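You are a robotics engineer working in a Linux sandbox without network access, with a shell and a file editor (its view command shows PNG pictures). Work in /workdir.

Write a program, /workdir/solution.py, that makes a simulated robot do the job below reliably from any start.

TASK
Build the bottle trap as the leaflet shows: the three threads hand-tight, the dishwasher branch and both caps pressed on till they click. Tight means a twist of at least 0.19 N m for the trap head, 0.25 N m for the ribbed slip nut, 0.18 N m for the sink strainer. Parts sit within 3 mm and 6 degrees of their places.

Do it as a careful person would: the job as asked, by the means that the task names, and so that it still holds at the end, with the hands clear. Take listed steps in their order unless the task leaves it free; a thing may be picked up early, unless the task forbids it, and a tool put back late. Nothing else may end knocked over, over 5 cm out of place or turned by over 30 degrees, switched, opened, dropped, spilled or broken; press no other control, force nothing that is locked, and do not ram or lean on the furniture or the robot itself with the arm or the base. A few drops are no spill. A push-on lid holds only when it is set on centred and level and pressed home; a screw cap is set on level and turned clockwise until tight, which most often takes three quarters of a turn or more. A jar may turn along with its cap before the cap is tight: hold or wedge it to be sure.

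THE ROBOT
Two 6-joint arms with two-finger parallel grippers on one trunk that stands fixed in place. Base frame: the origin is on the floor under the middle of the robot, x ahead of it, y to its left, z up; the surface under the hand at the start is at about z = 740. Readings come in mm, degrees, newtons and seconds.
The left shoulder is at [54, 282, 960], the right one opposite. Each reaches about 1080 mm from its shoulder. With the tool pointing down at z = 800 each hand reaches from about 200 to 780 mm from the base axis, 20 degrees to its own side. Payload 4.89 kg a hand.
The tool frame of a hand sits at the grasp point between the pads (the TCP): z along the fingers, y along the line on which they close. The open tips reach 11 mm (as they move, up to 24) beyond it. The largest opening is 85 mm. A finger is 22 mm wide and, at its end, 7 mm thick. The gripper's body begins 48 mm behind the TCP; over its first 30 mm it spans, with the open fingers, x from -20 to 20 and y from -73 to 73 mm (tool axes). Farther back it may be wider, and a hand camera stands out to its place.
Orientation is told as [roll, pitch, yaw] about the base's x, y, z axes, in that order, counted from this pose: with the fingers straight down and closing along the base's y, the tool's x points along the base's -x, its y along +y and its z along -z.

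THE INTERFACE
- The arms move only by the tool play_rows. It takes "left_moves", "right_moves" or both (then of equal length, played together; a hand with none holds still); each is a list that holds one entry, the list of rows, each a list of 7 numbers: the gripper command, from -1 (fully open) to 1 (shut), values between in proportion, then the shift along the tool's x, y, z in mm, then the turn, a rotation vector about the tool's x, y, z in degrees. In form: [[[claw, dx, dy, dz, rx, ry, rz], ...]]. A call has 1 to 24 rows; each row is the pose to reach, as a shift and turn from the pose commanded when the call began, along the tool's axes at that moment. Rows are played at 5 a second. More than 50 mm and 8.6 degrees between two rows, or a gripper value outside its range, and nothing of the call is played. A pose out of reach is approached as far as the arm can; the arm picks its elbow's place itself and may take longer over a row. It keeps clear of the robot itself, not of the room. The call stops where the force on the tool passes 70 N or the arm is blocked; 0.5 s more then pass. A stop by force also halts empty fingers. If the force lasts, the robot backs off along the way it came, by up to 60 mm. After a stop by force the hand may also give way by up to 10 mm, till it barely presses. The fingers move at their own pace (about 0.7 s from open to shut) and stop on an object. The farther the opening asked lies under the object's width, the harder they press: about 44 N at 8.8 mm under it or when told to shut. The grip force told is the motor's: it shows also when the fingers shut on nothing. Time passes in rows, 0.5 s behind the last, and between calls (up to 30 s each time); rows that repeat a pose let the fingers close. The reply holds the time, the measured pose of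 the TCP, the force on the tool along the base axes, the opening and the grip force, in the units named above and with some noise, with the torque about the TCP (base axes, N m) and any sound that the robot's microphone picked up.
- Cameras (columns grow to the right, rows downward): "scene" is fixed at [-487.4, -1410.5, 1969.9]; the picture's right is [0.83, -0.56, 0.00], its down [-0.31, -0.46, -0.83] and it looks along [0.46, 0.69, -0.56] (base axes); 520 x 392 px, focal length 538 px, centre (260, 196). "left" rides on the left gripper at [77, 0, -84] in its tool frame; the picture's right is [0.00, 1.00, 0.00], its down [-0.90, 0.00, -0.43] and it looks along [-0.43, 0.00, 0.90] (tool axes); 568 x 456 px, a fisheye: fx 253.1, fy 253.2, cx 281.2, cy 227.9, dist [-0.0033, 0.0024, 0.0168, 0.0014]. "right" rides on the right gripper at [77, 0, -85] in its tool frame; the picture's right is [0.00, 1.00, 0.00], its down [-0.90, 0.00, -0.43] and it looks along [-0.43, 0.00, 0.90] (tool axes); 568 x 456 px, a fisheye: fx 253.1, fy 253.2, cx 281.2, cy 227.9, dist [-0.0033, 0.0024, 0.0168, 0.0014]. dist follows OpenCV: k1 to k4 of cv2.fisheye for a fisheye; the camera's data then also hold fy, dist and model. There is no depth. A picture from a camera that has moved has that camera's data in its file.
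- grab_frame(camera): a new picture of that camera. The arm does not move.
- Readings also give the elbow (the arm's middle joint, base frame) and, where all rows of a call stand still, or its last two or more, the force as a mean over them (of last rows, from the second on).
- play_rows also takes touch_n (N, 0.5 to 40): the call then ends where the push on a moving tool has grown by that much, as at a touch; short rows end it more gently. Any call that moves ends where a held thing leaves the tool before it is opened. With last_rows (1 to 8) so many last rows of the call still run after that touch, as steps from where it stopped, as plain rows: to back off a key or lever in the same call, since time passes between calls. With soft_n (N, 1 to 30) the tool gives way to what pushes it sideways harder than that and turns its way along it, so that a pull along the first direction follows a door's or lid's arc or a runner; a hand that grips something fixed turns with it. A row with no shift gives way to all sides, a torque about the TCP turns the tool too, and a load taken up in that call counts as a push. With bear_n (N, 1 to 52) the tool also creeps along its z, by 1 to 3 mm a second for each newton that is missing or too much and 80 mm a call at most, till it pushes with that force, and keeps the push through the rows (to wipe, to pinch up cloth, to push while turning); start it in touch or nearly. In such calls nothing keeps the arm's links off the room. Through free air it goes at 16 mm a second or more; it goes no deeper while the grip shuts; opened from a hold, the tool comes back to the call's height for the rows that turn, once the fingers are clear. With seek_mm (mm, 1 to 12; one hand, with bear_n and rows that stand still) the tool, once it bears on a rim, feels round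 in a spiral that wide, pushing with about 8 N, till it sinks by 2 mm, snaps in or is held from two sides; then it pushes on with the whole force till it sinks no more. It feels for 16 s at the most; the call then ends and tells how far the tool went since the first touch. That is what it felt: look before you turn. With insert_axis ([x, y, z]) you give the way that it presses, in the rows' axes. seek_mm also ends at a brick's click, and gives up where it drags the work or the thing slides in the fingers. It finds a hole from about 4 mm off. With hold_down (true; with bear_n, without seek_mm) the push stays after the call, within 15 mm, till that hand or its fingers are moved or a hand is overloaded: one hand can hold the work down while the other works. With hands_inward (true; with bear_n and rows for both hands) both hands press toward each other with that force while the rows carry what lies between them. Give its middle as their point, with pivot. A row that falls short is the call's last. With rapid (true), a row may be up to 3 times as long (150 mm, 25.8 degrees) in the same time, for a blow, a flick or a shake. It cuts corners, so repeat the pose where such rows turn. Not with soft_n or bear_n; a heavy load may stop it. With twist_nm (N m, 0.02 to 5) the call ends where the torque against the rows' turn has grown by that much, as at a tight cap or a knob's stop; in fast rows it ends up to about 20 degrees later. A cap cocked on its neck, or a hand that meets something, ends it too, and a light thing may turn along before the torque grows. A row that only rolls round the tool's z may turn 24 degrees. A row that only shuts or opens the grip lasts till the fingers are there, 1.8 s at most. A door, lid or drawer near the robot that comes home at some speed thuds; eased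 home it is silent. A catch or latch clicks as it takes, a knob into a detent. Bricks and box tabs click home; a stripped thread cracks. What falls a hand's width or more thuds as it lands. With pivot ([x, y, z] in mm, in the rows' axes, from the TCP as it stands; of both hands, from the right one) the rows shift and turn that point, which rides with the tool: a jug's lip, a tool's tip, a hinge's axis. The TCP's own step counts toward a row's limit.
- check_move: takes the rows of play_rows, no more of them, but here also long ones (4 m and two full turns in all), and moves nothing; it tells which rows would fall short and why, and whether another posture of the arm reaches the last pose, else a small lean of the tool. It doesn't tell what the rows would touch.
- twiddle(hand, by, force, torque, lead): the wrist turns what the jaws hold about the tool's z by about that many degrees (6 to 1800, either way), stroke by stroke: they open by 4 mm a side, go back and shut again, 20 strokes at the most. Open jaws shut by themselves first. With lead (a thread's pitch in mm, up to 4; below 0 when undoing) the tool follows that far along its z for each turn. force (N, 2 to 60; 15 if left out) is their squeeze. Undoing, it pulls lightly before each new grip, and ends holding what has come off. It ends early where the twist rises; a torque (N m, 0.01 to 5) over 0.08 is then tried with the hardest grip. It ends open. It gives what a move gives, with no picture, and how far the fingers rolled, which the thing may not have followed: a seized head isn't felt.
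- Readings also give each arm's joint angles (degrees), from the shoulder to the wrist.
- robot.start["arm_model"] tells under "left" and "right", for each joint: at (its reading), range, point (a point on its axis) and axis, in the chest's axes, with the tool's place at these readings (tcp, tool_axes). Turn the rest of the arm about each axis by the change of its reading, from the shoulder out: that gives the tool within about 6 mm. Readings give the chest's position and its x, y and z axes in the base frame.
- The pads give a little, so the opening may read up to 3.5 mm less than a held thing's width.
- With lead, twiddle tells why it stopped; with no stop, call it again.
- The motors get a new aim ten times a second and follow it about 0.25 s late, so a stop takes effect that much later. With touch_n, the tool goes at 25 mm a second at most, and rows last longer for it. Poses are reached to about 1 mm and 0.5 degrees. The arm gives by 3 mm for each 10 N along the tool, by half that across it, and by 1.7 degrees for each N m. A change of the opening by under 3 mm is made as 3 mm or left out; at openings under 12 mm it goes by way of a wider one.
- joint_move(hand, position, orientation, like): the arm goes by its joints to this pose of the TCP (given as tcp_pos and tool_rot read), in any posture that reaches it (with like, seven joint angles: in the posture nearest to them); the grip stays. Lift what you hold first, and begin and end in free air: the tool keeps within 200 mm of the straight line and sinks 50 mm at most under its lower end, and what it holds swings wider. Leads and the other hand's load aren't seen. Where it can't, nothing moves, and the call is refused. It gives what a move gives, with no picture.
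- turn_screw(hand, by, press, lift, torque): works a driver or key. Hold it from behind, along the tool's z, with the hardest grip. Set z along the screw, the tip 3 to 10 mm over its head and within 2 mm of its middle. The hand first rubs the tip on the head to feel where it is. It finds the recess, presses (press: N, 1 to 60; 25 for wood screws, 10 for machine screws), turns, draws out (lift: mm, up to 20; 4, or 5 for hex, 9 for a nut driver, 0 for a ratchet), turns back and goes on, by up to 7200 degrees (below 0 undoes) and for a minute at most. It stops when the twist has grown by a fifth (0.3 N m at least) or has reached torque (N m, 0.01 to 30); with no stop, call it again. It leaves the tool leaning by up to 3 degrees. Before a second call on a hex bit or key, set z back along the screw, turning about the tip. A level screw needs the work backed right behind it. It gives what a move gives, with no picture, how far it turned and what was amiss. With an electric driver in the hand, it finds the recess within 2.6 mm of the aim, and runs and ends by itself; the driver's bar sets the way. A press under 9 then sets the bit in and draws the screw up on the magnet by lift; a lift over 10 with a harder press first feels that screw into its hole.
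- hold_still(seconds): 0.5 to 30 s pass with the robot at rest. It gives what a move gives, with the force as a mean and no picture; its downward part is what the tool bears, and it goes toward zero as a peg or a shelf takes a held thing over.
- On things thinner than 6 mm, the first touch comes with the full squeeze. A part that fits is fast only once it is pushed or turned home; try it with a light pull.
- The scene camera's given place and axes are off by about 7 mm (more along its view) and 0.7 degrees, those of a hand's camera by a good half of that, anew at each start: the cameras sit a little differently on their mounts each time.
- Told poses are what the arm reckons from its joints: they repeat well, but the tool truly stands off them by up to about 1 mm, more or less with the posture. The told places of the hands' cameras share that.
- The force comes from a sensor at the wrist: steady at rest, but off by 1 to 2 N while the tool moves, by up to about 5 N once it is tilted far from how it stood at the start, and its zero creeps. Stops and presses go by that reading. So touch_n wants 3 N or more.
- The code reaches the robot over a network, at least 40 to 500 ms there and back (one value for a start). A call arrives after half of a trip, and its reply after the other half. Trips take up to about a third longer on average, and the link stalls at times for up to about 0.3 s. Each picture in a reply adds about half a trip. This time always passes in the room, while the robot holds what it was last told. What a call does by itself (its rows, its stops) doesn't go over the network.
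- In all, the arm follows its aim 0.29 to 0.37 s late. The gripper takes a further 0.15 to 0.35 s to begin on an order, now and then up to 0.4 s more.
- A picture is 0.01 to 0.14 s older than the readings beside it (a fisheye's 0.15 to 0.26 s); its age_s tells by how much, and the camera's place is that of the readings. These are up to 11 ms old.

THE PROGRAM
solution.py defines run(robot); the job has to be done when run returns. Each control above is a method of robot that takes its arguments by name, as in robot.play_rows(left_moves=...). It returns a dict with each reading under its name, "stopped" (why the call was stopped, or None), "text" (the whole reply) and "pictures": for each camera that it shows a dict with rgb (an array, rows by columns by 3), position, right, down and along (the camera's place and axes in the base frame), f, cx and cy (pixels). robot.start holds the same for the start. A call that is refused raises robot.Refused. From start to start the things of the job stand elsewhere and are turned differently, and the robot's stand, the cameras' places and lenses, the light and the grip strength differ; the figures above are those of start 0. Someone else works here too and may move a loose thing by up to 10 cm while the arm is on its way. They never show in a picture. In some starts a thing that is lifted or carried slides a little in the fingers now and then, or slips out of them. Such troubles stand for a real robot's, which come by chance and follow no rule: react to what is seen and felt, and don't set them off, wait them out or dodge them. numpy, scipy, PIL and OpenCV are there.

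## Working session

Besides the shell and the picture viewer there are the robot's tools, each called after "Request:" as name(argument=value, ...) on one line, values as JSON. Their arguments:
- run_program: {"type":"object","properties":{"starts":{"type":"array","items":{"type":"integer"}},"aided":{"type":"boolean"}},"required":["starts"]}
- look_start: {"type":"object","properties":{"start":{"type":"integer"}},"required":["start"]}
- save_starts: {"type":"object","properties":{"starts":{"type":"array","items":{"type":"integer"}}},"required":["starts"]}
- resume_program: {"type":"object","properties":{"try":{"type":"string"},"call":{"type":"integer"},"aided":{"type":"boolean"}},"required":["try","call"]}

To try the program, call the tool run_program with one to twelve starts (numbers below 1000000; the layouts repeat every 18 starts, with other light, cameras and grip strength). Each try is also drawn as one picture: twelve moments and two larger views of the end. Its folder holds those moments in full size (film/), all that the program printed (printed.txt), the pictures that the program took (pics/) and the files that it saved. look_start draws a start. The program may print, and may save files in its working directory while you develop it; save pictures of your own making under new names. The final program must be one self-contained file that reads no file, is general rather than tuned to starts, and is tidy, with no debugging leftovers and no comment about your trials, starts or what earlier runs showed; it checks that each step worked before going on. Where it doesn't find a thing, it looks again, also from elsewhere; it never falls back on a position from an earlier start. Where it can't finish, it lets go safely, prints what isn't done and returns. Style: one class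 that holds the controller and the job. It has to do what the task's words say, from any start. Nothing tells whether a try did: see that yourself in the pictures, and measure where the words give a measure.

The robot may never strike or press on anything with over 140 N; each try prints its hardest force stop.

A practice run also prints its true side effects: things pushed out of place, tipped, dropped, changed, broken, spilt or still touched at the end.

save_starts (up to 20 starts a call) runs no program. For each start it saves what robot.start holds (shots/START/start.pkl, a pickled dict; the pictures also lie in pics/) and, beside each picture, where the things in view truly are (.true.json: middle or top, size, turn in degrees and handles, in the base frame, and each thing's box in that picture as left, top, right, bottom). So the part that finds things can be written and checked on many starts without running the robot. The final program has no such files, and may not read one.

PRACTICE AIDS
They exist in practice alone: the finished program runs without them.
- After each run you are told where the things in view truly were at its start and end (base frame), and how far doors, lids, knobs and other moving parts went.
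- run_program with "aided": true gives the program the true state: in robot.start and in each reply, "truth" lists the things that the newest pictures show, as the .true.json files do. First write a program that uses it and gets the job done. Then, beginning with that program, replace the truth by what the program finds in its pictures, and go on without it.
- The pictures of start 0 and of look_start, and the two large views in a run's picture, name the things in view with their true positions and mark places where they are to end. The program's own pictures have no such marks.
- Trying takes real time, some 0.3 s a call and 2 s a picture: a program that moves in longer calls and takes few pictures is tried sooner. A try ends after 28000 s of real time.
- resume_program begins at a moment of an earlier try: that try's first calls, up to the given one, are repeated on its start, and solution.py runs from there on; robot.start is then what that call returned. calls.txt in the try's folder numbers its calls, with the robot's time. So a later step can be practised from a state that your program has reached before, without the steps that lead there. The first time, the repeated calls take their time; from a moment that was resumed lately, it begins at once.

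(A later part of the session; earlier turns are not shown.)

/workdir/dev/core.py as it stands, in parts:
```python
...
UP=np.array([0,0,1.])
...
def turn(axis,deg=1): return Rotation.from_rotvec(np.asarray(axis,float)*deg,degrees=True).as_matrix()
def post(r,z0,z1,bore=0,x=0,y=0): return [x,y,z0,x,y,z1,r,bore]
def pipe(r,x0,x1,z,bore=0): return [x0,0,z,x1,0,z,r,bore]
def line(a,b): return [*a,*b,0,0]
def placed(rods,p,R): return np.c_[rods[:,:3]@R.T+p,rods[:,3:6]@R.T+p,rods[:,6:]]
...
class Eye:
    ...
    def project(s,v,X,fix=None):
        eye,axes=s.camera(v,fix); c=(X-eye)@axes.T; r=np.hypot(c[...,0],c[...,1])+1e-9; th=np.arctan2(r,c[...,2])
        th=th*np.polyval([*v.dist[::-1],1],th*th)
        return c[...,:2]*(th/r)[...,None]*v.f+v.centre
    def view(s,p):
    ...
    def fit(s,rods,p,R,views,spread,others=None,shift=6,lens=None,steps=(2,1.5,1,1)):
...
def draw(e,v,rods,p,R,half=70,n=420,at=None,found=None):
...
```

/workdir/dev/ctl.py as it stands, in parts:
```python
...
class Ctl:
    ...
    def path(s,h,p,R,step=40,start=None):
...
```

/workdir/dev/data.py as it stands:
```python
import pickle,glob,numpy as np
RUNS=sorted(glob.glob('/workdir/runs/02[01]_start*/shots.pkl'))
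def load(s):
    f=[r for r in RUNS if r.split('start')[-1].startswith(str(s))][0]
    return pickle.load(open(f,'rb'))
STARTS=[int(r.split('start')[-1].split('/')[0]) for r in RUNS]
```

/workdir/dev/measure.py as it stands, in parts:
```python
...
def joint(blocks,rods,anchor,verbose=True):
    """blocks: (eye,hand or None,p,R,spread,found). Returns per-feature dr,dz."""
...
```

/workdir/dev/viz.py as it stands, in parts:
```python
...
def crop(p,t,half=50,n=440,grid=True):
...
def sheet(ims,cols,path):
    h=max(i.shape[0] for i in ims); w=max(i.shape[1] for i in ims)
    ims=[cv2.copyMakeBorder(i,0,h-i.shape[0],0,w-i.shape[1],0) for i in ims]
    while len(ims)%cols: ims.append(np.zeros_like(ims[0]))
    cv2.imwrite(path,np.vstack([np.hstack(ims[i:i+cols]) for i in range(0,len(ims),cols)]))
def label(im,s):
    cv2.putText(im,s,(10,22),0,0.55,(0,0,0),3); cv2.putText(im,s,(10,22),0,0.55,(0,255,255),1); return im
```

```bash
cd /workdir; cat > dev/models.py <<'E'
from core import *
c=[(-55,-70,12),(55,-70,12),(55,70,12),(-55,70,12)]
M={
'trap bowl stand':[post(32,12,32),post(25,32,78,21.5)]+[line(c[i-1],c[i]) for i in range(4)],
'catch cup':[post(21,0,66,18)],
'bowl seal':[post(25,0,6,21.5)],
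'trap head':[post(29,0,24,25.4),post(25.4,24,57),post(20.4,57,74,16.5),pipe(14,20,92,41,11),post(12,50,70,8,x=64)],
'vent float':[post(7.5,0,24)],
'vent cap':[post(15.5,0,26)],
'dip tube':[post(16,0,165,13.5)],
'slip washer':[post(20.25,0,8,16.25)],
'ribbed slip nut':[post(24.3,0,22,16.5)],
'dishwasher branch':[post(20,0,40),post(24,40,44),post(16.5,44,47,14),pipe(8.5,18,56,30),post(8.5,30,54,6,x=56)],
'spigot cap':[post(12.5,0,20)],
'strainer gasket':[post(24,0,7,17.5)],
'sink strainer':[post(13.5,0,16),post(24,16,37.5),post(29,37.5,40,22.5)],
'strainer insert':[post(20.5,0,10),post(3,10,27),post(8,27,37)],
}
M={k:np.array(v,float) for k,v in M.items()}
def heading(d): return np.array([np.cos(np.radians(d)),np.sin(np.radians(d)),0])
def truepose(t):
    n=t['name']; p=np.array([*t['centre'][:2],t['foot_top_z'][0]]); y=t['yaw']
    if n=='trap head': return p-31.5*heading(y),turn(UP,y)
    if n=='dishwasher branch': return p+20*heading(y),turn(UP,y+180)
    return p,np.eye(3)
E
cat > /tmp/cal.py <<'E'
import sys; sys.path.insert(0,'/workdir/dev')
from data import *; from measure import *; from models import *
out={}
for s in STARTS:
  S=load(s); e=Eye()
  for h in('left','right'):
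    V=[e.view(p) for p in S if p['hand']==h and p['tag'] in('survey','calib')][1:]
    p=np.array([*V[0].T['trap bowl stand']['centre'][:2],752.]); sp=[9,9,.3,.01,.01,3]
    q,R,sc,f=e.fit(M['trap bowl stand'],p,np.eye(3),V,sp,shift=9,lens=h,steps=(2,2,1.5,1,1))
    print(s,h,(q-p).round(2),e.fix[h].round(2),round(sc,2))
  out[s]=e.fix
pickle.dump(out,open('/tmp/fix.pkl','wb'))
E
python /tmp/cal.py | head -6
cat > /tmp/m.py <<'E'
import sys; sys.path.insert(0,'/workdir/dev')
from viz import sheet,label; from data import *; from measure import *; from models import *
F=pickle.load(open('/tmp/fix.pkl','rb')); names=[n for n in M if n!='trap bowl stand' and (len(sys.argv)<2 or any(a in n for a in sys.argv[1:]))]
B={n:[] for n in names}; ims={n:[] for n in names}; err={n:[] for n in names}
for s in STARTS:
  S=load(s); e=Eye(); e.fix=F[s]
  for n in names:
    P=[p for p in S if p['tag'] in('hover '+n,'pre '+n)]
    if len(P)<2 or P[0]['T'][n]['tilt']>2 or P[0]['T'][n]['centre']!=P[1]['T'][n]['centre']: continue
    V=[e.view(p) for p in P]; p,R=truepose(V[0].T[n]); sp=[9,9,.5,.01,.01,5 if n in('trap head','dishwasher branch') else .01]
    q,Q,sc,f=e.fit(M[n],p,R,V,sp,shift=3); B[n].append((e,None,q,Q,sp,f))
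    one=[e.fit(M[n],q,Q,[v],[9,9,.01,.01,.01,sp[5]],shift=0)[0] for v in V]
    err[n].append([*(q-p),*(one[0]-one[1])[:2],sc])
    if len(ims[n])<2 and s in(113,114,115,121): ims[n].append(label(draw(e,V[1],M[n],q,Q,45 if n not in('trap head','dishwasher branch') else 85,300),n))
    for v in V: v.tones=v.rgb=v.free=None
for n in names:
    E=np.array(err[n]); print(n,len(E),'err mean',E.mean(0).round(2),'sd',E.std(0).round(2))
    joint(B[n],M[n],[])
sheet([i for n in names for i in ims[n]],6,'/tmp/a.png')
E
time python /tmp/m.py
```

```text
108 left [0.73 0.17 0.04] [ 0.26  1.55  8.17 -0.31 -0.02 -0.17] 0.92
108 right [ 0.18 -1.56 -0.05] [ 0.77  2.49 -9.3   0.12 -0.01 -0.17] 0.9
109 left [-0.2   0.13 -0.03] [ 4.04  0.82 -5.95 -0.56 -0.08  0.01] 0.89
109 right [ 0.27  0.45 -0.  ] [-1.85  0.26 -0.21 -0.53  0.22 -0.33] 0.91
110 left [ 0.52  0.24 -0.  ] [-1.62  1.32  0.55 -0.61 -0.17  0.34] 0.92
110 right [ 0.15 -0.81  0.  ] [-6.55  3.14  2.31 -0.38  0.21 -0.64] 0.91
catch cup 10 err mean [ 0.48 -0.22 -0.29 -0.16  0.43  0.74] sd [0.66 0.49 0.39 0.39 0.65 0.03]
  rod0 bot     n=   500 sup=0.74 r 21.0->20.86 (±0.09)  z 0.0->1.78 (±0.60)
  rod0 top     n=  1160 sup=0.78 r 21.0->20.73 (±0.04)  z 66.0->66.49 (±0.17)
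  rod0 top-in  n=  1040 sup=0.63 r 18.0->17.62 (±0.04)  z 66.0->67.10 (±0.19)
  rod0 side    n=   860 sup=0.81 r 21.0->20.79 (±0.04)  z 0.0->0.00 (±1.41)
bowl seal 12 err mean [ 0.04  0.11  0.44 -0.04 -0.15  0.81] sd [0.55 0.66 0.3  0.24 0.53 0.07]
  rod0 bot     n=   650 sup=0.75 r 25.0->24.80 (±0.06)  z 0.0->0.28 (±0.35)
  rod0 top     n=  1584 sup=0.88 r 25.0->24.92 (±0.03)  z 6.0->6.47 (±0.14)
  rod0 top-in  n=  1416 sup=0.76 r 21.5->21.36 (±0.03)  z 6.0->6.45 (±0.14)
  rod0 side    n=    68 sup=0.89 r 25.0->24.82 (±0.10)  z 0.0->0.00 (±1.41)
trap head 2 err mean [ 0.19 -0.8   0.51 -0.22  0.31  0.73] sd [0.66 0.09 0.25 0.07 0.26 0.02]
  rod0 bot     n=   103 sup=0.62 r 29.0->29.00 (±0.18)  z 0.0->0.11 (±1.27)
  rod0 top     n=   135 sup=0.65 r 29.0->29.10 (±0.11)  z 24.0->23.68 (±0.81)
  rod0 top-in  n=    92 sup=0.72 r 25.4->25.38 (±0.17)  z 24.0->24.55 (±1.10)
  rod0 side    n=    45 sup=0.63 r 29.0->29.16 (±0.20)  z 0.0->0.00 (±1.41)
  rod1 bot     n=    92 sup=0.72 r 25.4->25.38 (±0.17)  z 24.0->24.55 (±1.10)
  rod1 top     n=   186 sup=0.77 r 25.4->25.43 (±0.08)  z 57.0->58.04 (±0.50)
  rod1 side    n=    62 sup=0.80 r 25.4->25.50 (±0.13)  z 24.0->24.00 (±1.41)
  rod2 bot     n=    96 sup=0.44 r 20.4->20.20 (±0.17)  z 57.0->57.98 (±1.09)
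  rod2 top     n=   224 sup=0.71 r 20.4->20.32 (±0.09)  z 74.0->74.38 (±0.34)
  rod2 top-in  n=   196 sup=0.80 r 16.5->16.39 (±0.07)  z 74.0->74.34 (±0.32)
  rod2 side    n=    40 sup=0.84 r 20.4->20.40 (±0.14)  z 57.0->57.00 (±1.41)
  rod3 top     n=    88 sup=0.83 r 14.0->13.97 (±0.27)  z 92.0->91.66 (±0.25)
  rod3 side    n=   145 sup=0.82 r 14.0->14.18 (±0.10)  z 41.0->41.00 (±1.41)
  rod4 top     n=   160 sup=0.66 r 12.0->11.63 (±0.11)  z 70.0->70.38 (±0.30)
  rod4 top-in  n=   128 sup=0.82 r 8.0->8.34 (±0.10)  z 70.0->70.25 (±0.29)
  rod4 side    n=    44 sup=0.69 r 12.0->11.81 (±0.16)  z 50.0->50.00 (±1.41)
vent float 12 err mean [ 0.11  0.05  0.1  -0.02 -0.07  0.81] sd [0.52 0.45 0.15 0.28 0.45 0.03]
  rod0 bot     n=   408 sup=0.54 r 7.5->7.22 (±0.08)  z 0.0->1.22 (±0.52)
  rod0 top     n=   744 sup=0.92 r 7.5->7.48 (±0.03)  z 24.0->24.19 (±0.17)
  rod0 side    n=   364 sup=0.88 r 7.5->7.29 (±0.05)  z 0.0->0.00 (±1.41)
vent cap 9 err mean [-0.15  0.22 -0.17 -0.04  0.08  0.76] sd [0.54 0.38 0.12 0.25 0.31 0.03]
  rod0 bot     n=   396 sup=0.56 r 15.5->15.33 (±0.09)  z 0.0->1.15 (±0.55)
  rod0 top     n=   846 sup=0.81 r 15.5->15.40 (±0.03)  z 26.0->25.96 (±0.19)
  rod0 side    n=   288 sup=0.89 r 15.5->15.43 (±0.05)  z 0.0->0.00 (±1.41)
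dip tube 10 err mean [ 0.11  0.02 -0.28 -0.01 -0.03  0.84] sd [0.62 0.72 0.21 0.24 0.38 0.03]
  rod0 bot     n=   446 sup=0.89 r 16.0->16.09 (±0.10)  z 0.0->1.00 (±0.84)
  rod0 top     n=   960 sup=0.90 r 16.0->15.90 (±0.03)  z 165.0->165.10 (±0.16)
  rod0 top-in  n=   860 sup=0.50 r 13.5->13.06 (±0.06)  z 165.0->165.57 (±0.20)
  rod0 side    n=  2180 sup=0.93 r 16.0->16.00 (±0.02)  z 0.0->0.00 (±1.41)
slip washer 12 err mean [ 0.17 -0.07  0.37 -0.12 -0.02  0.87] sd [0.4  0.74 0.16 0.39 0.31 0.03]
  rod0 bot     n=   582 sup=0.69 r 20.2->19.85 (±0.08)  z 0.0->-0.69 (±0.36)
  rod0 top     n=  1344 sup=0.92 r 20.2->20.19 (±0.03)  z 8.0->8.45 (±0.15)
  rod0 top-in  n=  1152 sup=0.92 r 16.2->16.36 (±0.03)  z 8.0->8.09 (±0.15)
  rod0 side    n=    96 sup=0.94 r 20.2->20.04 (±0.09)  z 0.0->0.00 (±1.41)
ribbed slip nut 12 err mean [ 0.14 -0.16 -0.06 -0.06 -0.02  0.79] sd [0.41 0.73 0.14 0.25 0.28 0.03]
  rod0 bot     n=   628 sup=0.59 r 24.3->24.24 (±0.08)  z 0.0->0.54 (±0.42)
  rod0 top     n=  1536 sup=0.80 r 24.3->24.32 (±0.03)  z 22.0->21.61 (±0.16)
  rod0 top-in  n=  1176 sup=0.89 r 16.5->16.30 (±0.03)  z 22.0->22.89 (±0.17)
  rod0 side    n=   336 sup=0.73 r 24.3->24.32 (±0.06)  z 0.0->0.00 (±1.41)
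dishwasher branch 12 err mean [ 0.26 -0.28  0.32  0.04 -0.03  0.78] sd [0.45 0.59 0.25 0.43 0.4  0.03]
  rod0 bot     n=   407 sup=0.62 r 20.0->20.10 (±0.12)  z 0.0->0.29 (±0.62)
  rod0 side    n=    53 sup=0.65 r 20.0->20.19 (±0.18)  z 0.0->0.00 (±1.41)
  rod1 bot     n=   662 sup=0.59 r 24.0->23.82 (±0.06)  z 40.0->40.63 (±0.39)
  rod1 top     n=  1536 sup=0.95 r 24.0->23.93 (±0.03)  z 44.0->44.51 (±0.12)
  rod1 side    n=    48 sup=0.94 r 24.0->23.90 (±0.13)  z 40.0->40.00 (±1.41)
  rod2 bot     n=   554 sup=0.68 r 16.5->16.28 (±0.07)  z 44.0->43.46 (±0.31)
  rod2 top     n=  1176 sup=0.64 r 16.5->16.50 (±0.03)  z 47.0->47.28 (±0.14)
  rod2 top-in  n=  1056 sup=0.96 r 14.0->14.00 (±0.03)  z 47.0->47.45 (±0.13)
  rod3 top     n=    79 sup=0.35 r 8.5->8.88 (±0.22)  z 56.0->55.88 (±0.30)
  rod3 side    n=   445 sup=0.72 r 8.5->8.41 (±0.05)  z 30.0->30.00 (±1.41)
  rod4 bot     n=   194 sup=0.49 r 8.5->8.59 (±0.11)  z 30.0->28.98 (±0.85)
  rod4 top     n=   778 sup=0.85 r 8.5->8.44 (±0.03)  z 54.0->53.92 (±0.15)
  rod4 top-in  n=   668 sup=0.77 r 6.0->5.80 (±0.04)  z 54.0->54.66 (±0.16)
  rod4 side    n=   315 sup=0.82 r 8.5->8.43 (±0.05)  z 30.0->30.00 (±1.41)
spigot cap 8 err mean [ 0.12 -0.12 -0.16 -0.    0.09  0.8 ] sd [0.51 0.58 0.11 0.32 0.32 0.05]
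  rod0 bot     n=   320 sup=0.86 r 12.5->12.29 (±0.10)  z 0.0->0.69 (±0.61)
  rod0 top     n=   656 sup=0.75 r 12.5->12.42 (±0.05)  z 20.0->19.67 (±0.30)
  rod0 side    n=   192 sup=0.90 r 12.5->12.37 (±0.08)  z 0.0->0.00 (±1.41)
strainer gasket 12 err mean [ 0.16 -0.19 -0.07  0.09  0.2   0.9 ] sd [0.55 0.66 0.18 0.25 0.22 0.04]
  rod0 bot     n=   636 sup=0.60 r 24.0->23.71 (±0.08)  z 0.0->2.36 (±0.72)
  rod0 top     n=  1536 sup=0.98 r 24.0->23.88 (±0.03)  z 7.0->7.10 (±0.20)
  rod0 top-in  n=  1224 sup=0.97 r 17.5->17.62 (±0.03)  z 7.0->6.66 (±0.21)
  rod0 side    n=    96 sup=0.97 r 24.0->23.85 (±0.11)  z 0.0->0.00 (±1.41)
sink strainer 12 err mean [ 0.59 -0.1  -0.12 -0.3   0.52  0.62] sd [0.41 0.76 0.41 0.31 0.89 0.05]
  rod1 bot     n=   206 sup=0.43 r 24.0->23.90 (±0.31)  z 16.0->15.90 (±1.04)
  rod2 bot     n=   738 sup=0.62 r 29.0->28.96 (±0.06)  z 37.5->38.67 (±0.40)
  rod2 top     n=  1776 sup=0.70 r 29.0->28.89 (±0.03)  z 40.0->39.87 (±0.14)
  rod2 top-in  n=  1464 sup=0.55 r 22.5->22.54 (±0.03)  z 40.0->40.62 (±0.16)
strainer insert 12 err mean [ 0.45  0.08 -0.14  0.3  -0.04  0.66] sd [0.43 0.9  0.14 0.38 0.45 0.05]
  rod0 bot     n=   592 sup=0.54 r 20.5->20.28 (±0.09)  z 0.0->0.04 (±0.46)
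  rod0 top     n=  1280 sup=0.72 r 20.5->20.31 (±0.04)  z 10.0->10.82 (±0.21)
  rod0 side    n=   144 sup=0.78 r 20.5->20.35 (±0.09)  z 0.0->0.00 (±1.41)
  rod1 bot     n=   143 sup=0.58 r 3.0->3.00 (±0.12)  z 10.0->10.21 (±0.52)
  rod2 bot     n=   408 sup=0.85 r 8.0->7.93 (±0.08)  z 27.0->27.10 (±0.29)
  rod2 top     n=   768 sup=0.52 r 8.0->7.96 (±0.05)  z 37.0->36.20 (±0.22)
  rod2 side    n=   144 sup=0.87 r 8.0->7.90 (±0.08)  z 27.0->27.00 (±1.41)
real	0m12.995s
user	0m12.754s
sys	0m0.343s
```

View /tmp/a.png

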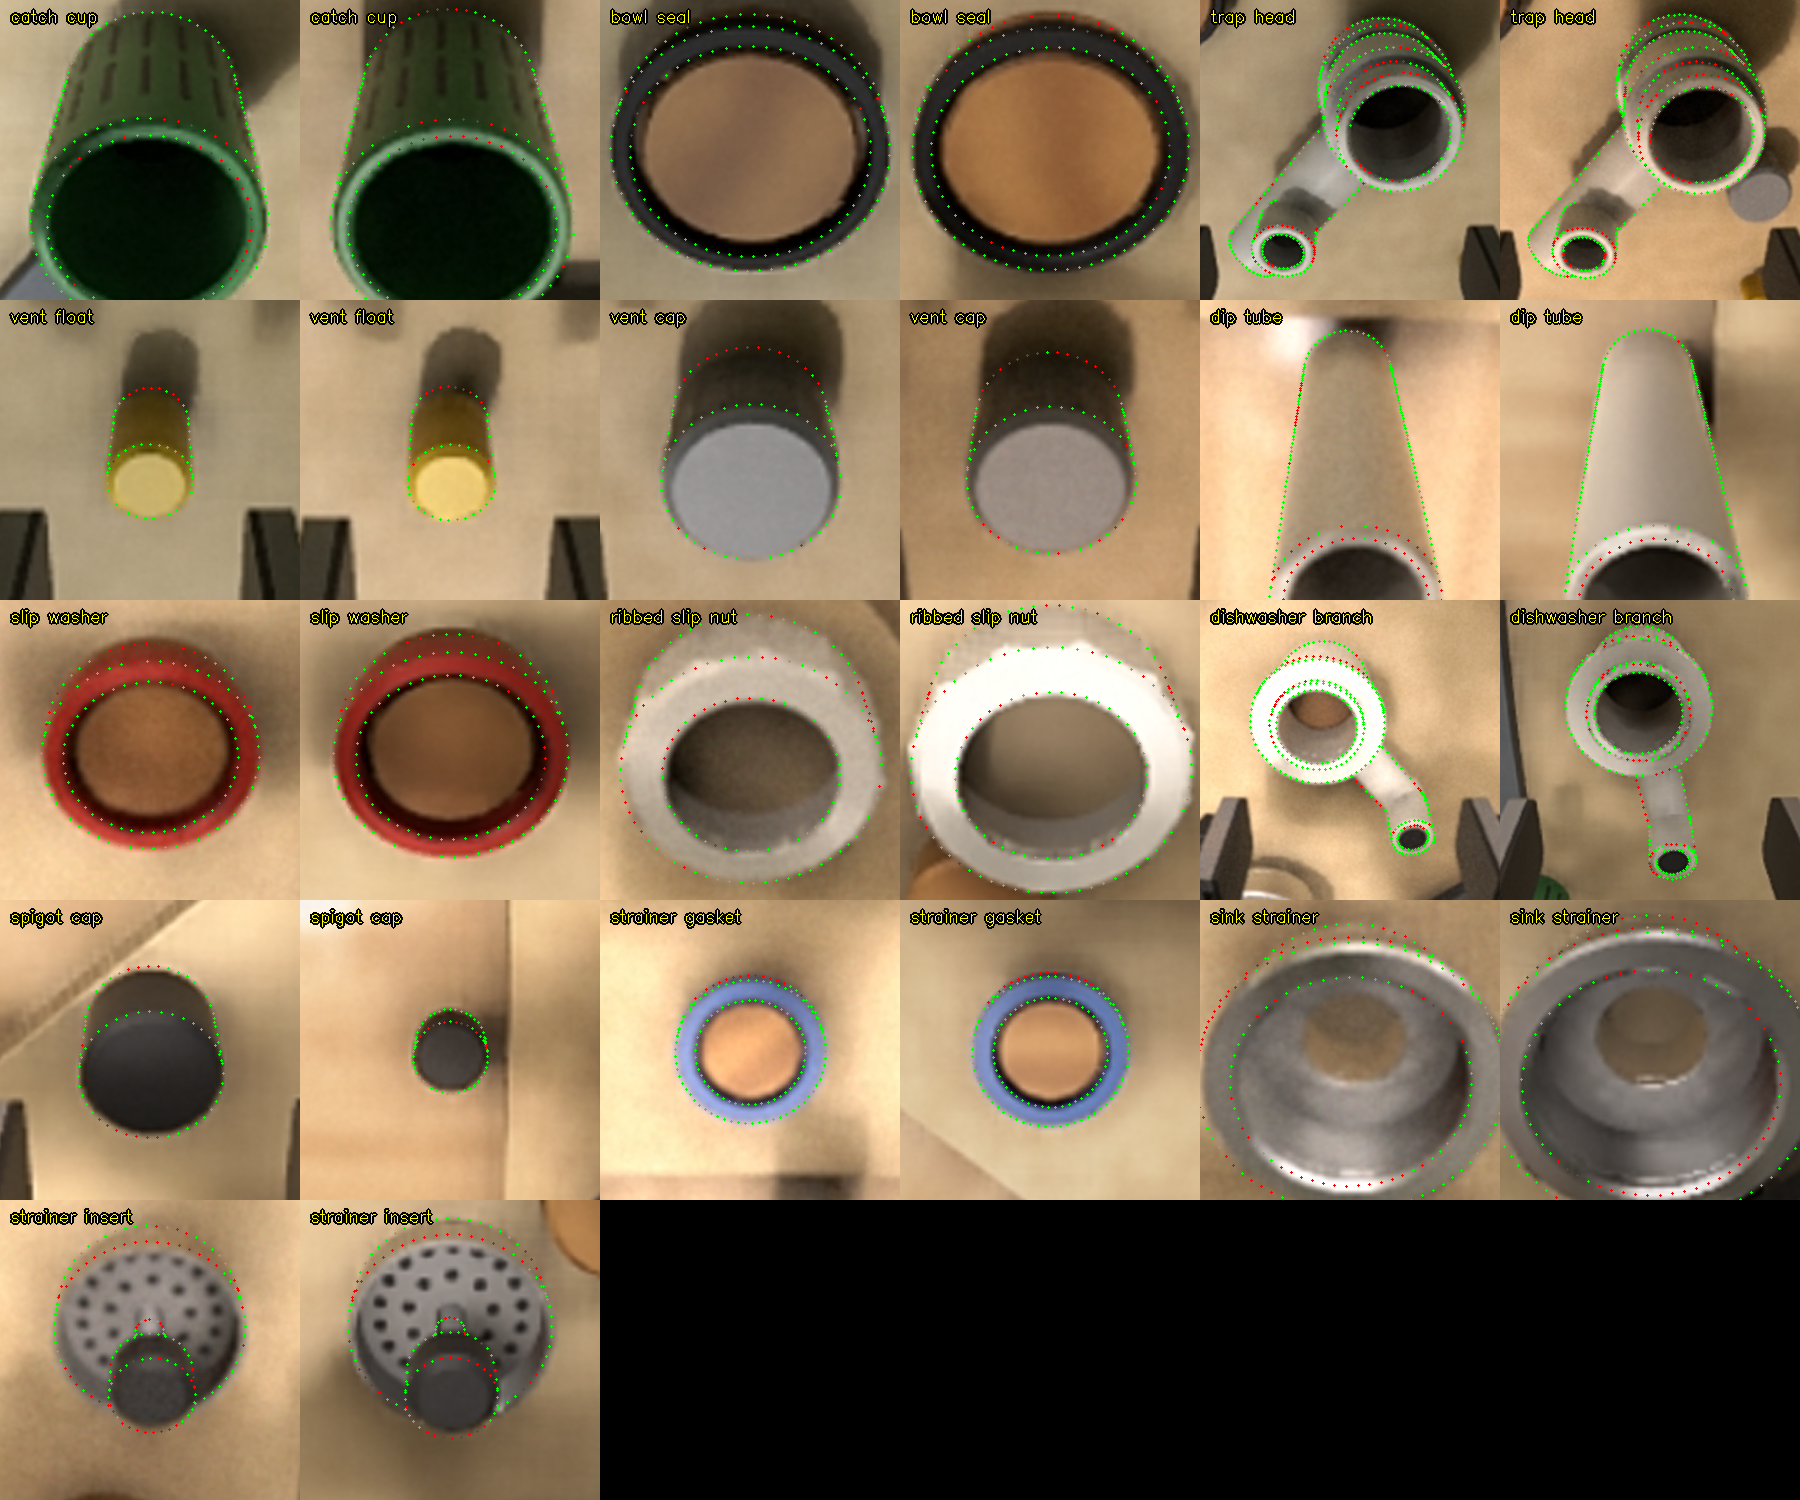

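```bash
cd /workdir; cat > /tmp/h.py <<'E'
import sys; sys.path.insert(0,'/workdir/dev')
from viz import sheet,label; from data import *; from measure import *; from models import *
F=pickle.load(open('/tmp/fix.pkl','rb')); names=['sink strainer','strainer insert','vent cap','spigot cap','catch cup','ribbed slip nut']
rr,zz=np.meshgrid(np.arange(4,32,.25),np.arange(-2,42,.5)); acc={n:0 for n in names}; w=np.linspace(0,2*np.pi,40,endpoint=False); D=np.c_[np.cos(w),np.sin(w),0*w]
for s in STARTS:
  S=load(s); e=Eye(); e.fix=F[s]
  for n in names:
    P=[p for p in S if p['tag'] in('hover '+n,'pre '+n)]
    if len(P)<2 or P[0]['T'][n]['tilt']>2 or P[0]['T'][n]['centre']!=P[1]['T'][n]['centre']: continue
    V=[e.view(p) for p in P]; p,R=truepose(V[0].T[n])
    q=e.fit(M[n],p,R,V,[9,9,.01,.01,.01,.01],shift=3)[0]
    for v in V:
        X=q+rr[...,None,None]*D+(zz[...,None,None]+(30 if 'cup' in n else 0))*UP
        a,b=[cv2.remap(v.tones,e.project(v,X+k*D).reshape(-1,40,2).astype(np.float32),None,cv2.INTER_LINEAR) for k in(-.2,.2)]
        g=np.linalg.norm(a-b,axis=2); acc[n]=acc[n]+(g/(g+.06)).mean(1).reshape(rr.shape)
ims=[]
for n in names:
    a=acc[n]; a=cv2.resize((a/a.max())**2*255,None,fx=4,fy=5,interpolation=cv2.INTER_CUBIC)[::-1].clip(0,255).astype(np.uint8); im=cv2.cvtColor(a,cv2.COLOR_GRAY2BGR)
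    for r in range(5,32,5): cv2.putText(im,str(r),((r-4)*16+2-6,435),0,.4,(0,0,255),1); cv2.line(im,((r-4)*16+2,0),((r-4)*16+2,8),(0,0,255))
    for z in range(0,42,5): cv2.putText(im,str(z+30*('cup' in n)),(0,440-(z+2)*10+2),0,.4,(0,0,255),1)
    ims.append(label(im,'      '+n))
    from scipy.ndimage import maximum_filter
    A=acc[n]/acc[n].max(); k=(A==maximum_filter(A,(9,5)))&(A>.7); print(n,sorted(zip(rr[k].tolist(),zz[k].tolist(),A[k].round(2).tolist()),key=lambda t:-t[2]))
sheet(ims,3,'/tmp/a.png')
E
python /tmp/h.py
```

```text
sink strainer [(10.5, 19.0, 1.0), (28.75, 39.5, 0.8399999737739563), (22.75, 41.5, 0.8199999928474426)]
strainer insert [(20.5, 13.0, 1.0), (9.0, 30.5, 0.8600000143051147), (8.0, 35.0, 0.8600000143051147), (17.5, 20.0, 0.800000011920929), (18.5, 5.0, 0.7799999713897705), (16.25, 1.5, 0.7300000190734863), (6.5, 39.0, 0.699999988079071)]
vent cap [(15.25, 25.5, 1.0), (13.5, 28.5, 0.949999988079071)]
spigot cap [(12.25, 19.5, 1.0), (11.5, 22.0, 1.0), (13.5, 8.0, 0.8500000238418579)]
catch cup [(17.5, 36.0, 1.0), (20.25, 36.5, 1.0), (18.5, 39.5, 0.9599999785423279)]
ribbed slip nut [(16.25, 23.0, 1.0), (24.5, 21.0, 0.8600000143051147)]
```

```bash
cd /workdir; cat > /tmp/v.py <<'E'
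import sys; sys.path.insert(0,'/workdir/dev')
from viz import *; from data import *
ims=[]
for s,n in((110,'spigot cap'),(115,'spigot cap'),(116,'spigot cap'),(113,'spigot cap'),(111,'spigot cap'),(113,'vent cap'),(119,'vent cap'),(115,'vent cap')):
    S=load(s)
    for p in S:
        if p['tag'] in('hover '+n,'pre '+n):
            t=p['T'][n]; im=crop(p,t['centre'],32,300,False)[0]
            if 'spigot' in n: im=(255*(im/255.)**.55).astype(np.uint8)
            ims.append(label(im,f"{s} {p['tag'][:3]} y{t['yaw']:.0f} t{t['tilt']}"))
sheet(ims,6,'/tmp/a.png')
E
python /tmp/v.py
```

```text
(no output)
```

View /tmp/a.png

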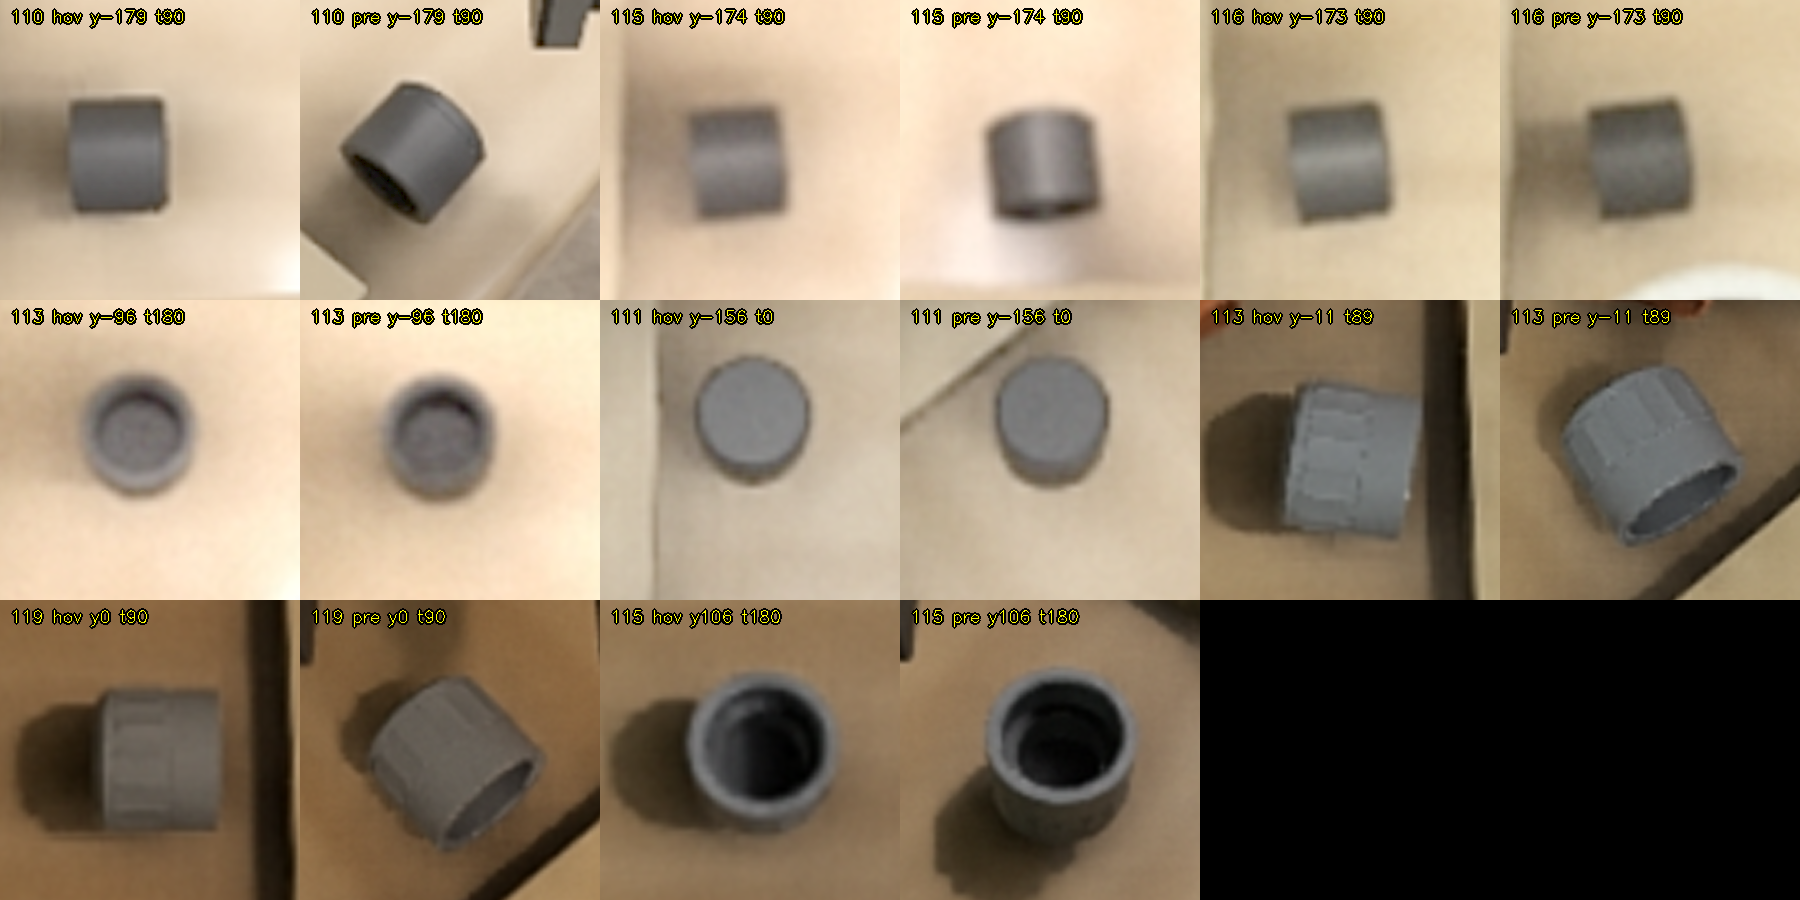

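```bash
cd /workdir; cat > /tmp/v.py <<'E'
import sys; sys.path.insert(0,'/workdir/dev')
from data import *; from measure import *; from models import *
np.set_printoptions(suppress=True,linewidth=200,precision=2)
F=pickle.load(open('/tmp/fix.pkl','rb')); D={n:[] for n in list(M)+['board','table','plate','peg']}
w=np.linspace(0,2*np.pi,24,endpoint=False); C=np.c_[np.cos(w),np.sin(w),0*w]
for s in STARTS:
  S=load(s); e=Eye(); e.fix=F[s]
  for h in('left','right'):
    P=[p for p in S if p['hand']==h]; refs=[]
    for i,p in enumerate(P):
        v=e.view(p); c=np.array(p['T']['trap bowl stand']['centre']); g=np.mgrid[-190:90:6,-340:340:6].reshape(2,-1).T
        def pix(X):
            uv=e.project(v,X).round().astype(int); ok=(uv[:,0]>=0)&(uv[:,0]<568)&(uv[:,1]>=0)&(uv[:,1]<456); uv=uv[ok]; uv=uv[v.free[uv[:,1],uv[:,0]]>0]; return uv[:,1],uv[:,0]
        L=np.log(cv2.GaussianBlur(p['rgb'].astype(np.float32),(0,0),0.6)+8); b=pix(np.c_[g+c[:2],np.full(len(g),752)]); ref=np.median(L[b],0); refs.append(ref)
        if p['tag'] not in('survey','calib') : continue
        L=(L-ref)@np.array([[1/3,1,-.5],[1/3,-1,-.5],[1/3,0,1]])
        D['board'].append(L[b]); g=np.mgrid[-190:50:6,360:480:6].reshape(2,-1).T*[1,1 if h=='left' else -1]; D['table'].append(L[pix(np.c_[g+c[:2],np.full(len(g),740)])])
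        g=np.mgrid[-50:50:4,50:66:4].reshape(2,-1).T; D['plate'].append(L[pix(np.c_[g+c[:2],np.full(len(g),764)])])
        for n in M:
            if n not in p['T'] or p['T'][n]['tilt']>2 or n=='trap bowl stand': continue
            q,R=truepose(p['T'][n])
            if np.linalg.norm(q[:2]-v.position[:2])>250: continue
            m=np.zeros((456,568),np.uint8)
            for rod in placed(M[n],q,R):
                if rod[2]==rod[5]: continue
                cv2.fillConvexPoly(m,cv2.convexHull(e.project(v,np.vstack([rod[:3]+rod[6]*C,rod[3:6]+rod[6]*C])).round().astype(np.int32)),1)
            if n in('bowl seal','slip washer','strainer gasket'):
                cv2.fillConvexPoly(m,cv2.convexHull(e.project(v,rod[3:6]+(rod[7]-1.5)*C).round().astype(np.int32)),0)
            m=cv2.erode(m,np.ones((3,3)))&v.free; D[n].append(L[m>0])
    if s in(110,113): print(s,h,np.exp(refs)[[0,1,2,3,5,6,8,10,12]].round().astype(int).tolist())
for n,d in D.items():
    if d: d=np.vstack(d); q=np.percentile(d,[3,15,50,85,97],axis=0); print(f'{n:18s} L',q[:,0],'u',q[:,1],'v',q[:,2])
E
python /tmp/v.py
```

```text
110 left [[206, 174, 136], [214, 177, 136], [209, 173, 133], [205, 169, 129], [211, 175, 134], [191, 157, 118], [223, 184, 138], [204, 170, 129], [191, 162, 126]]
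110 right [[178, 155, 121], [178, 155, 119], [158, 141, 112], [176, 154, 120], [172, 150, 117], [175, 152, 116], [220, 191, 152], [203, 177, 138], [157, 136, 105]]
113 left [[217, 197, 159], [199, 180, 145], [210, 190, 152], [194, 175, 140], [202, 183, 147], [193, 173, 135], [172, 155, 122], [185, 167, 131], [186, 168, 134]]
113 right [[201, 168, 128], [191, 160, 119], [212, 178, 136], [207, 174, 134], [216, 182, 138], [211, 176, 132], [218, 184, 142], [230, 192, 149], [218, 183, 140]]
catch cup          L [-2.67 -2.26 -1.11 -0.67 -0.43] u [-0.96 -0.83 -0.55 -0.31 -0.15] v [-0.2  -0.13 -0.05  0.03  0.11]
bowl seal          L [-1.64 -1.47 -1.24 -0.95 -0.57] u [-0.05 -0.02  0.03  0.11  0.18] v [-0.27 -0.14  0.01  0.1   0.17]
trap head          L [-2.32 -0.77 -0.23  0.04  0.19] u [-0.1  -0.09 -0.08 -0.04  0.02] v [-0.02  0.07  0.16  0.21  0.22]
vent float         L [-1.11 -0.85 -0.49 -0.25 -0.13] u [0.04 0.05 0.08 0.12 0.15] v [-1.32 -1.19 -0.93 -0.6  -0.35]
vent cap           L [-1.08 -0.77 -0.49 -0.24 -0.14] u [-0.14 -0.13 -0.11 -0.06 -0.01] v [0.01 0.14 0.25 0.28 0.3 ]
dip tube           L [-1.13 -0.82 -0.12  0.19  0.44] u [-0.13 -0.09 -0.04  0.    0.03] v [-0.05  0.02  0.11  0.22  0.3 ]
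slip washer        L [-1.33 -0.98 -0.45 -0.16 -0.02] u [0.31 0.41 0.55 0.71 0.83] v [-0.55 -0.4  -0.22 -0.09 -0.05]
ribbed slip nut    L [-1.49 -0.95 -0.11  0.4   0.56] u [-0.18 -0.13 -0.06  0.02  0.07] v [-0.13 -0.03  0.15  0.27  0.34]
dishwasher branch  L [-1.67 -0.82  0.02  0.43  0.56] u [-0.18 -0.13 -0.09 -0.01  0.07] v [-0.07  0.03  0.21  0.27  0.33]
spigot cap         L [-1.36 -1.14 -0.89 -0.31 -0.25] u [-0.11 -0.1  -0.08  0.02  0.09] v [-0.12  0.04  0.24  0.28  0.29]
strainer gasket    L [-1.1  -0.61 -0.18  0.02  0.13] u [-0.39 -0.33 -0.27 -0.16  0.  ] v [0.24 0.53 0.69 0.78 0.85]
sink strainer      L [-1.01 -0.55  0.08  0.45  0.58] u [-0.18 -0.14 -0.1  -0.04  0.02] v [-0.02  0.14  0.27  0.32  0.35]
strainer insert    L [-1.18 -0.8  -0.09  0.4   0.55] u [-0.17 -0.14 -0.1  -0.03  0.02] v [-0.01  0.13  0.26  0.31  0.34]
board              L [-1.06 -0.46 -0.    0.24  0.39] u [-0.18 -0.09 -0.    0.02  0.11] v [-0.15 -0.06 -0.    0.17  0.33]
table              L [-0.77 -0.53 -0.18  0.32  0.43] u [-0.1  -0.01  0.04  0.07  0.09] v [-0.17 -0.14 -0.05  0.05  0.21]
plate              L [-1.08 -0.88 -0.63 -0.4   0.21] u [-0.16 -0.15 -0.13 -0.12 -0.09] v [0.21 0.27 0.3  0.33 0.35]
```

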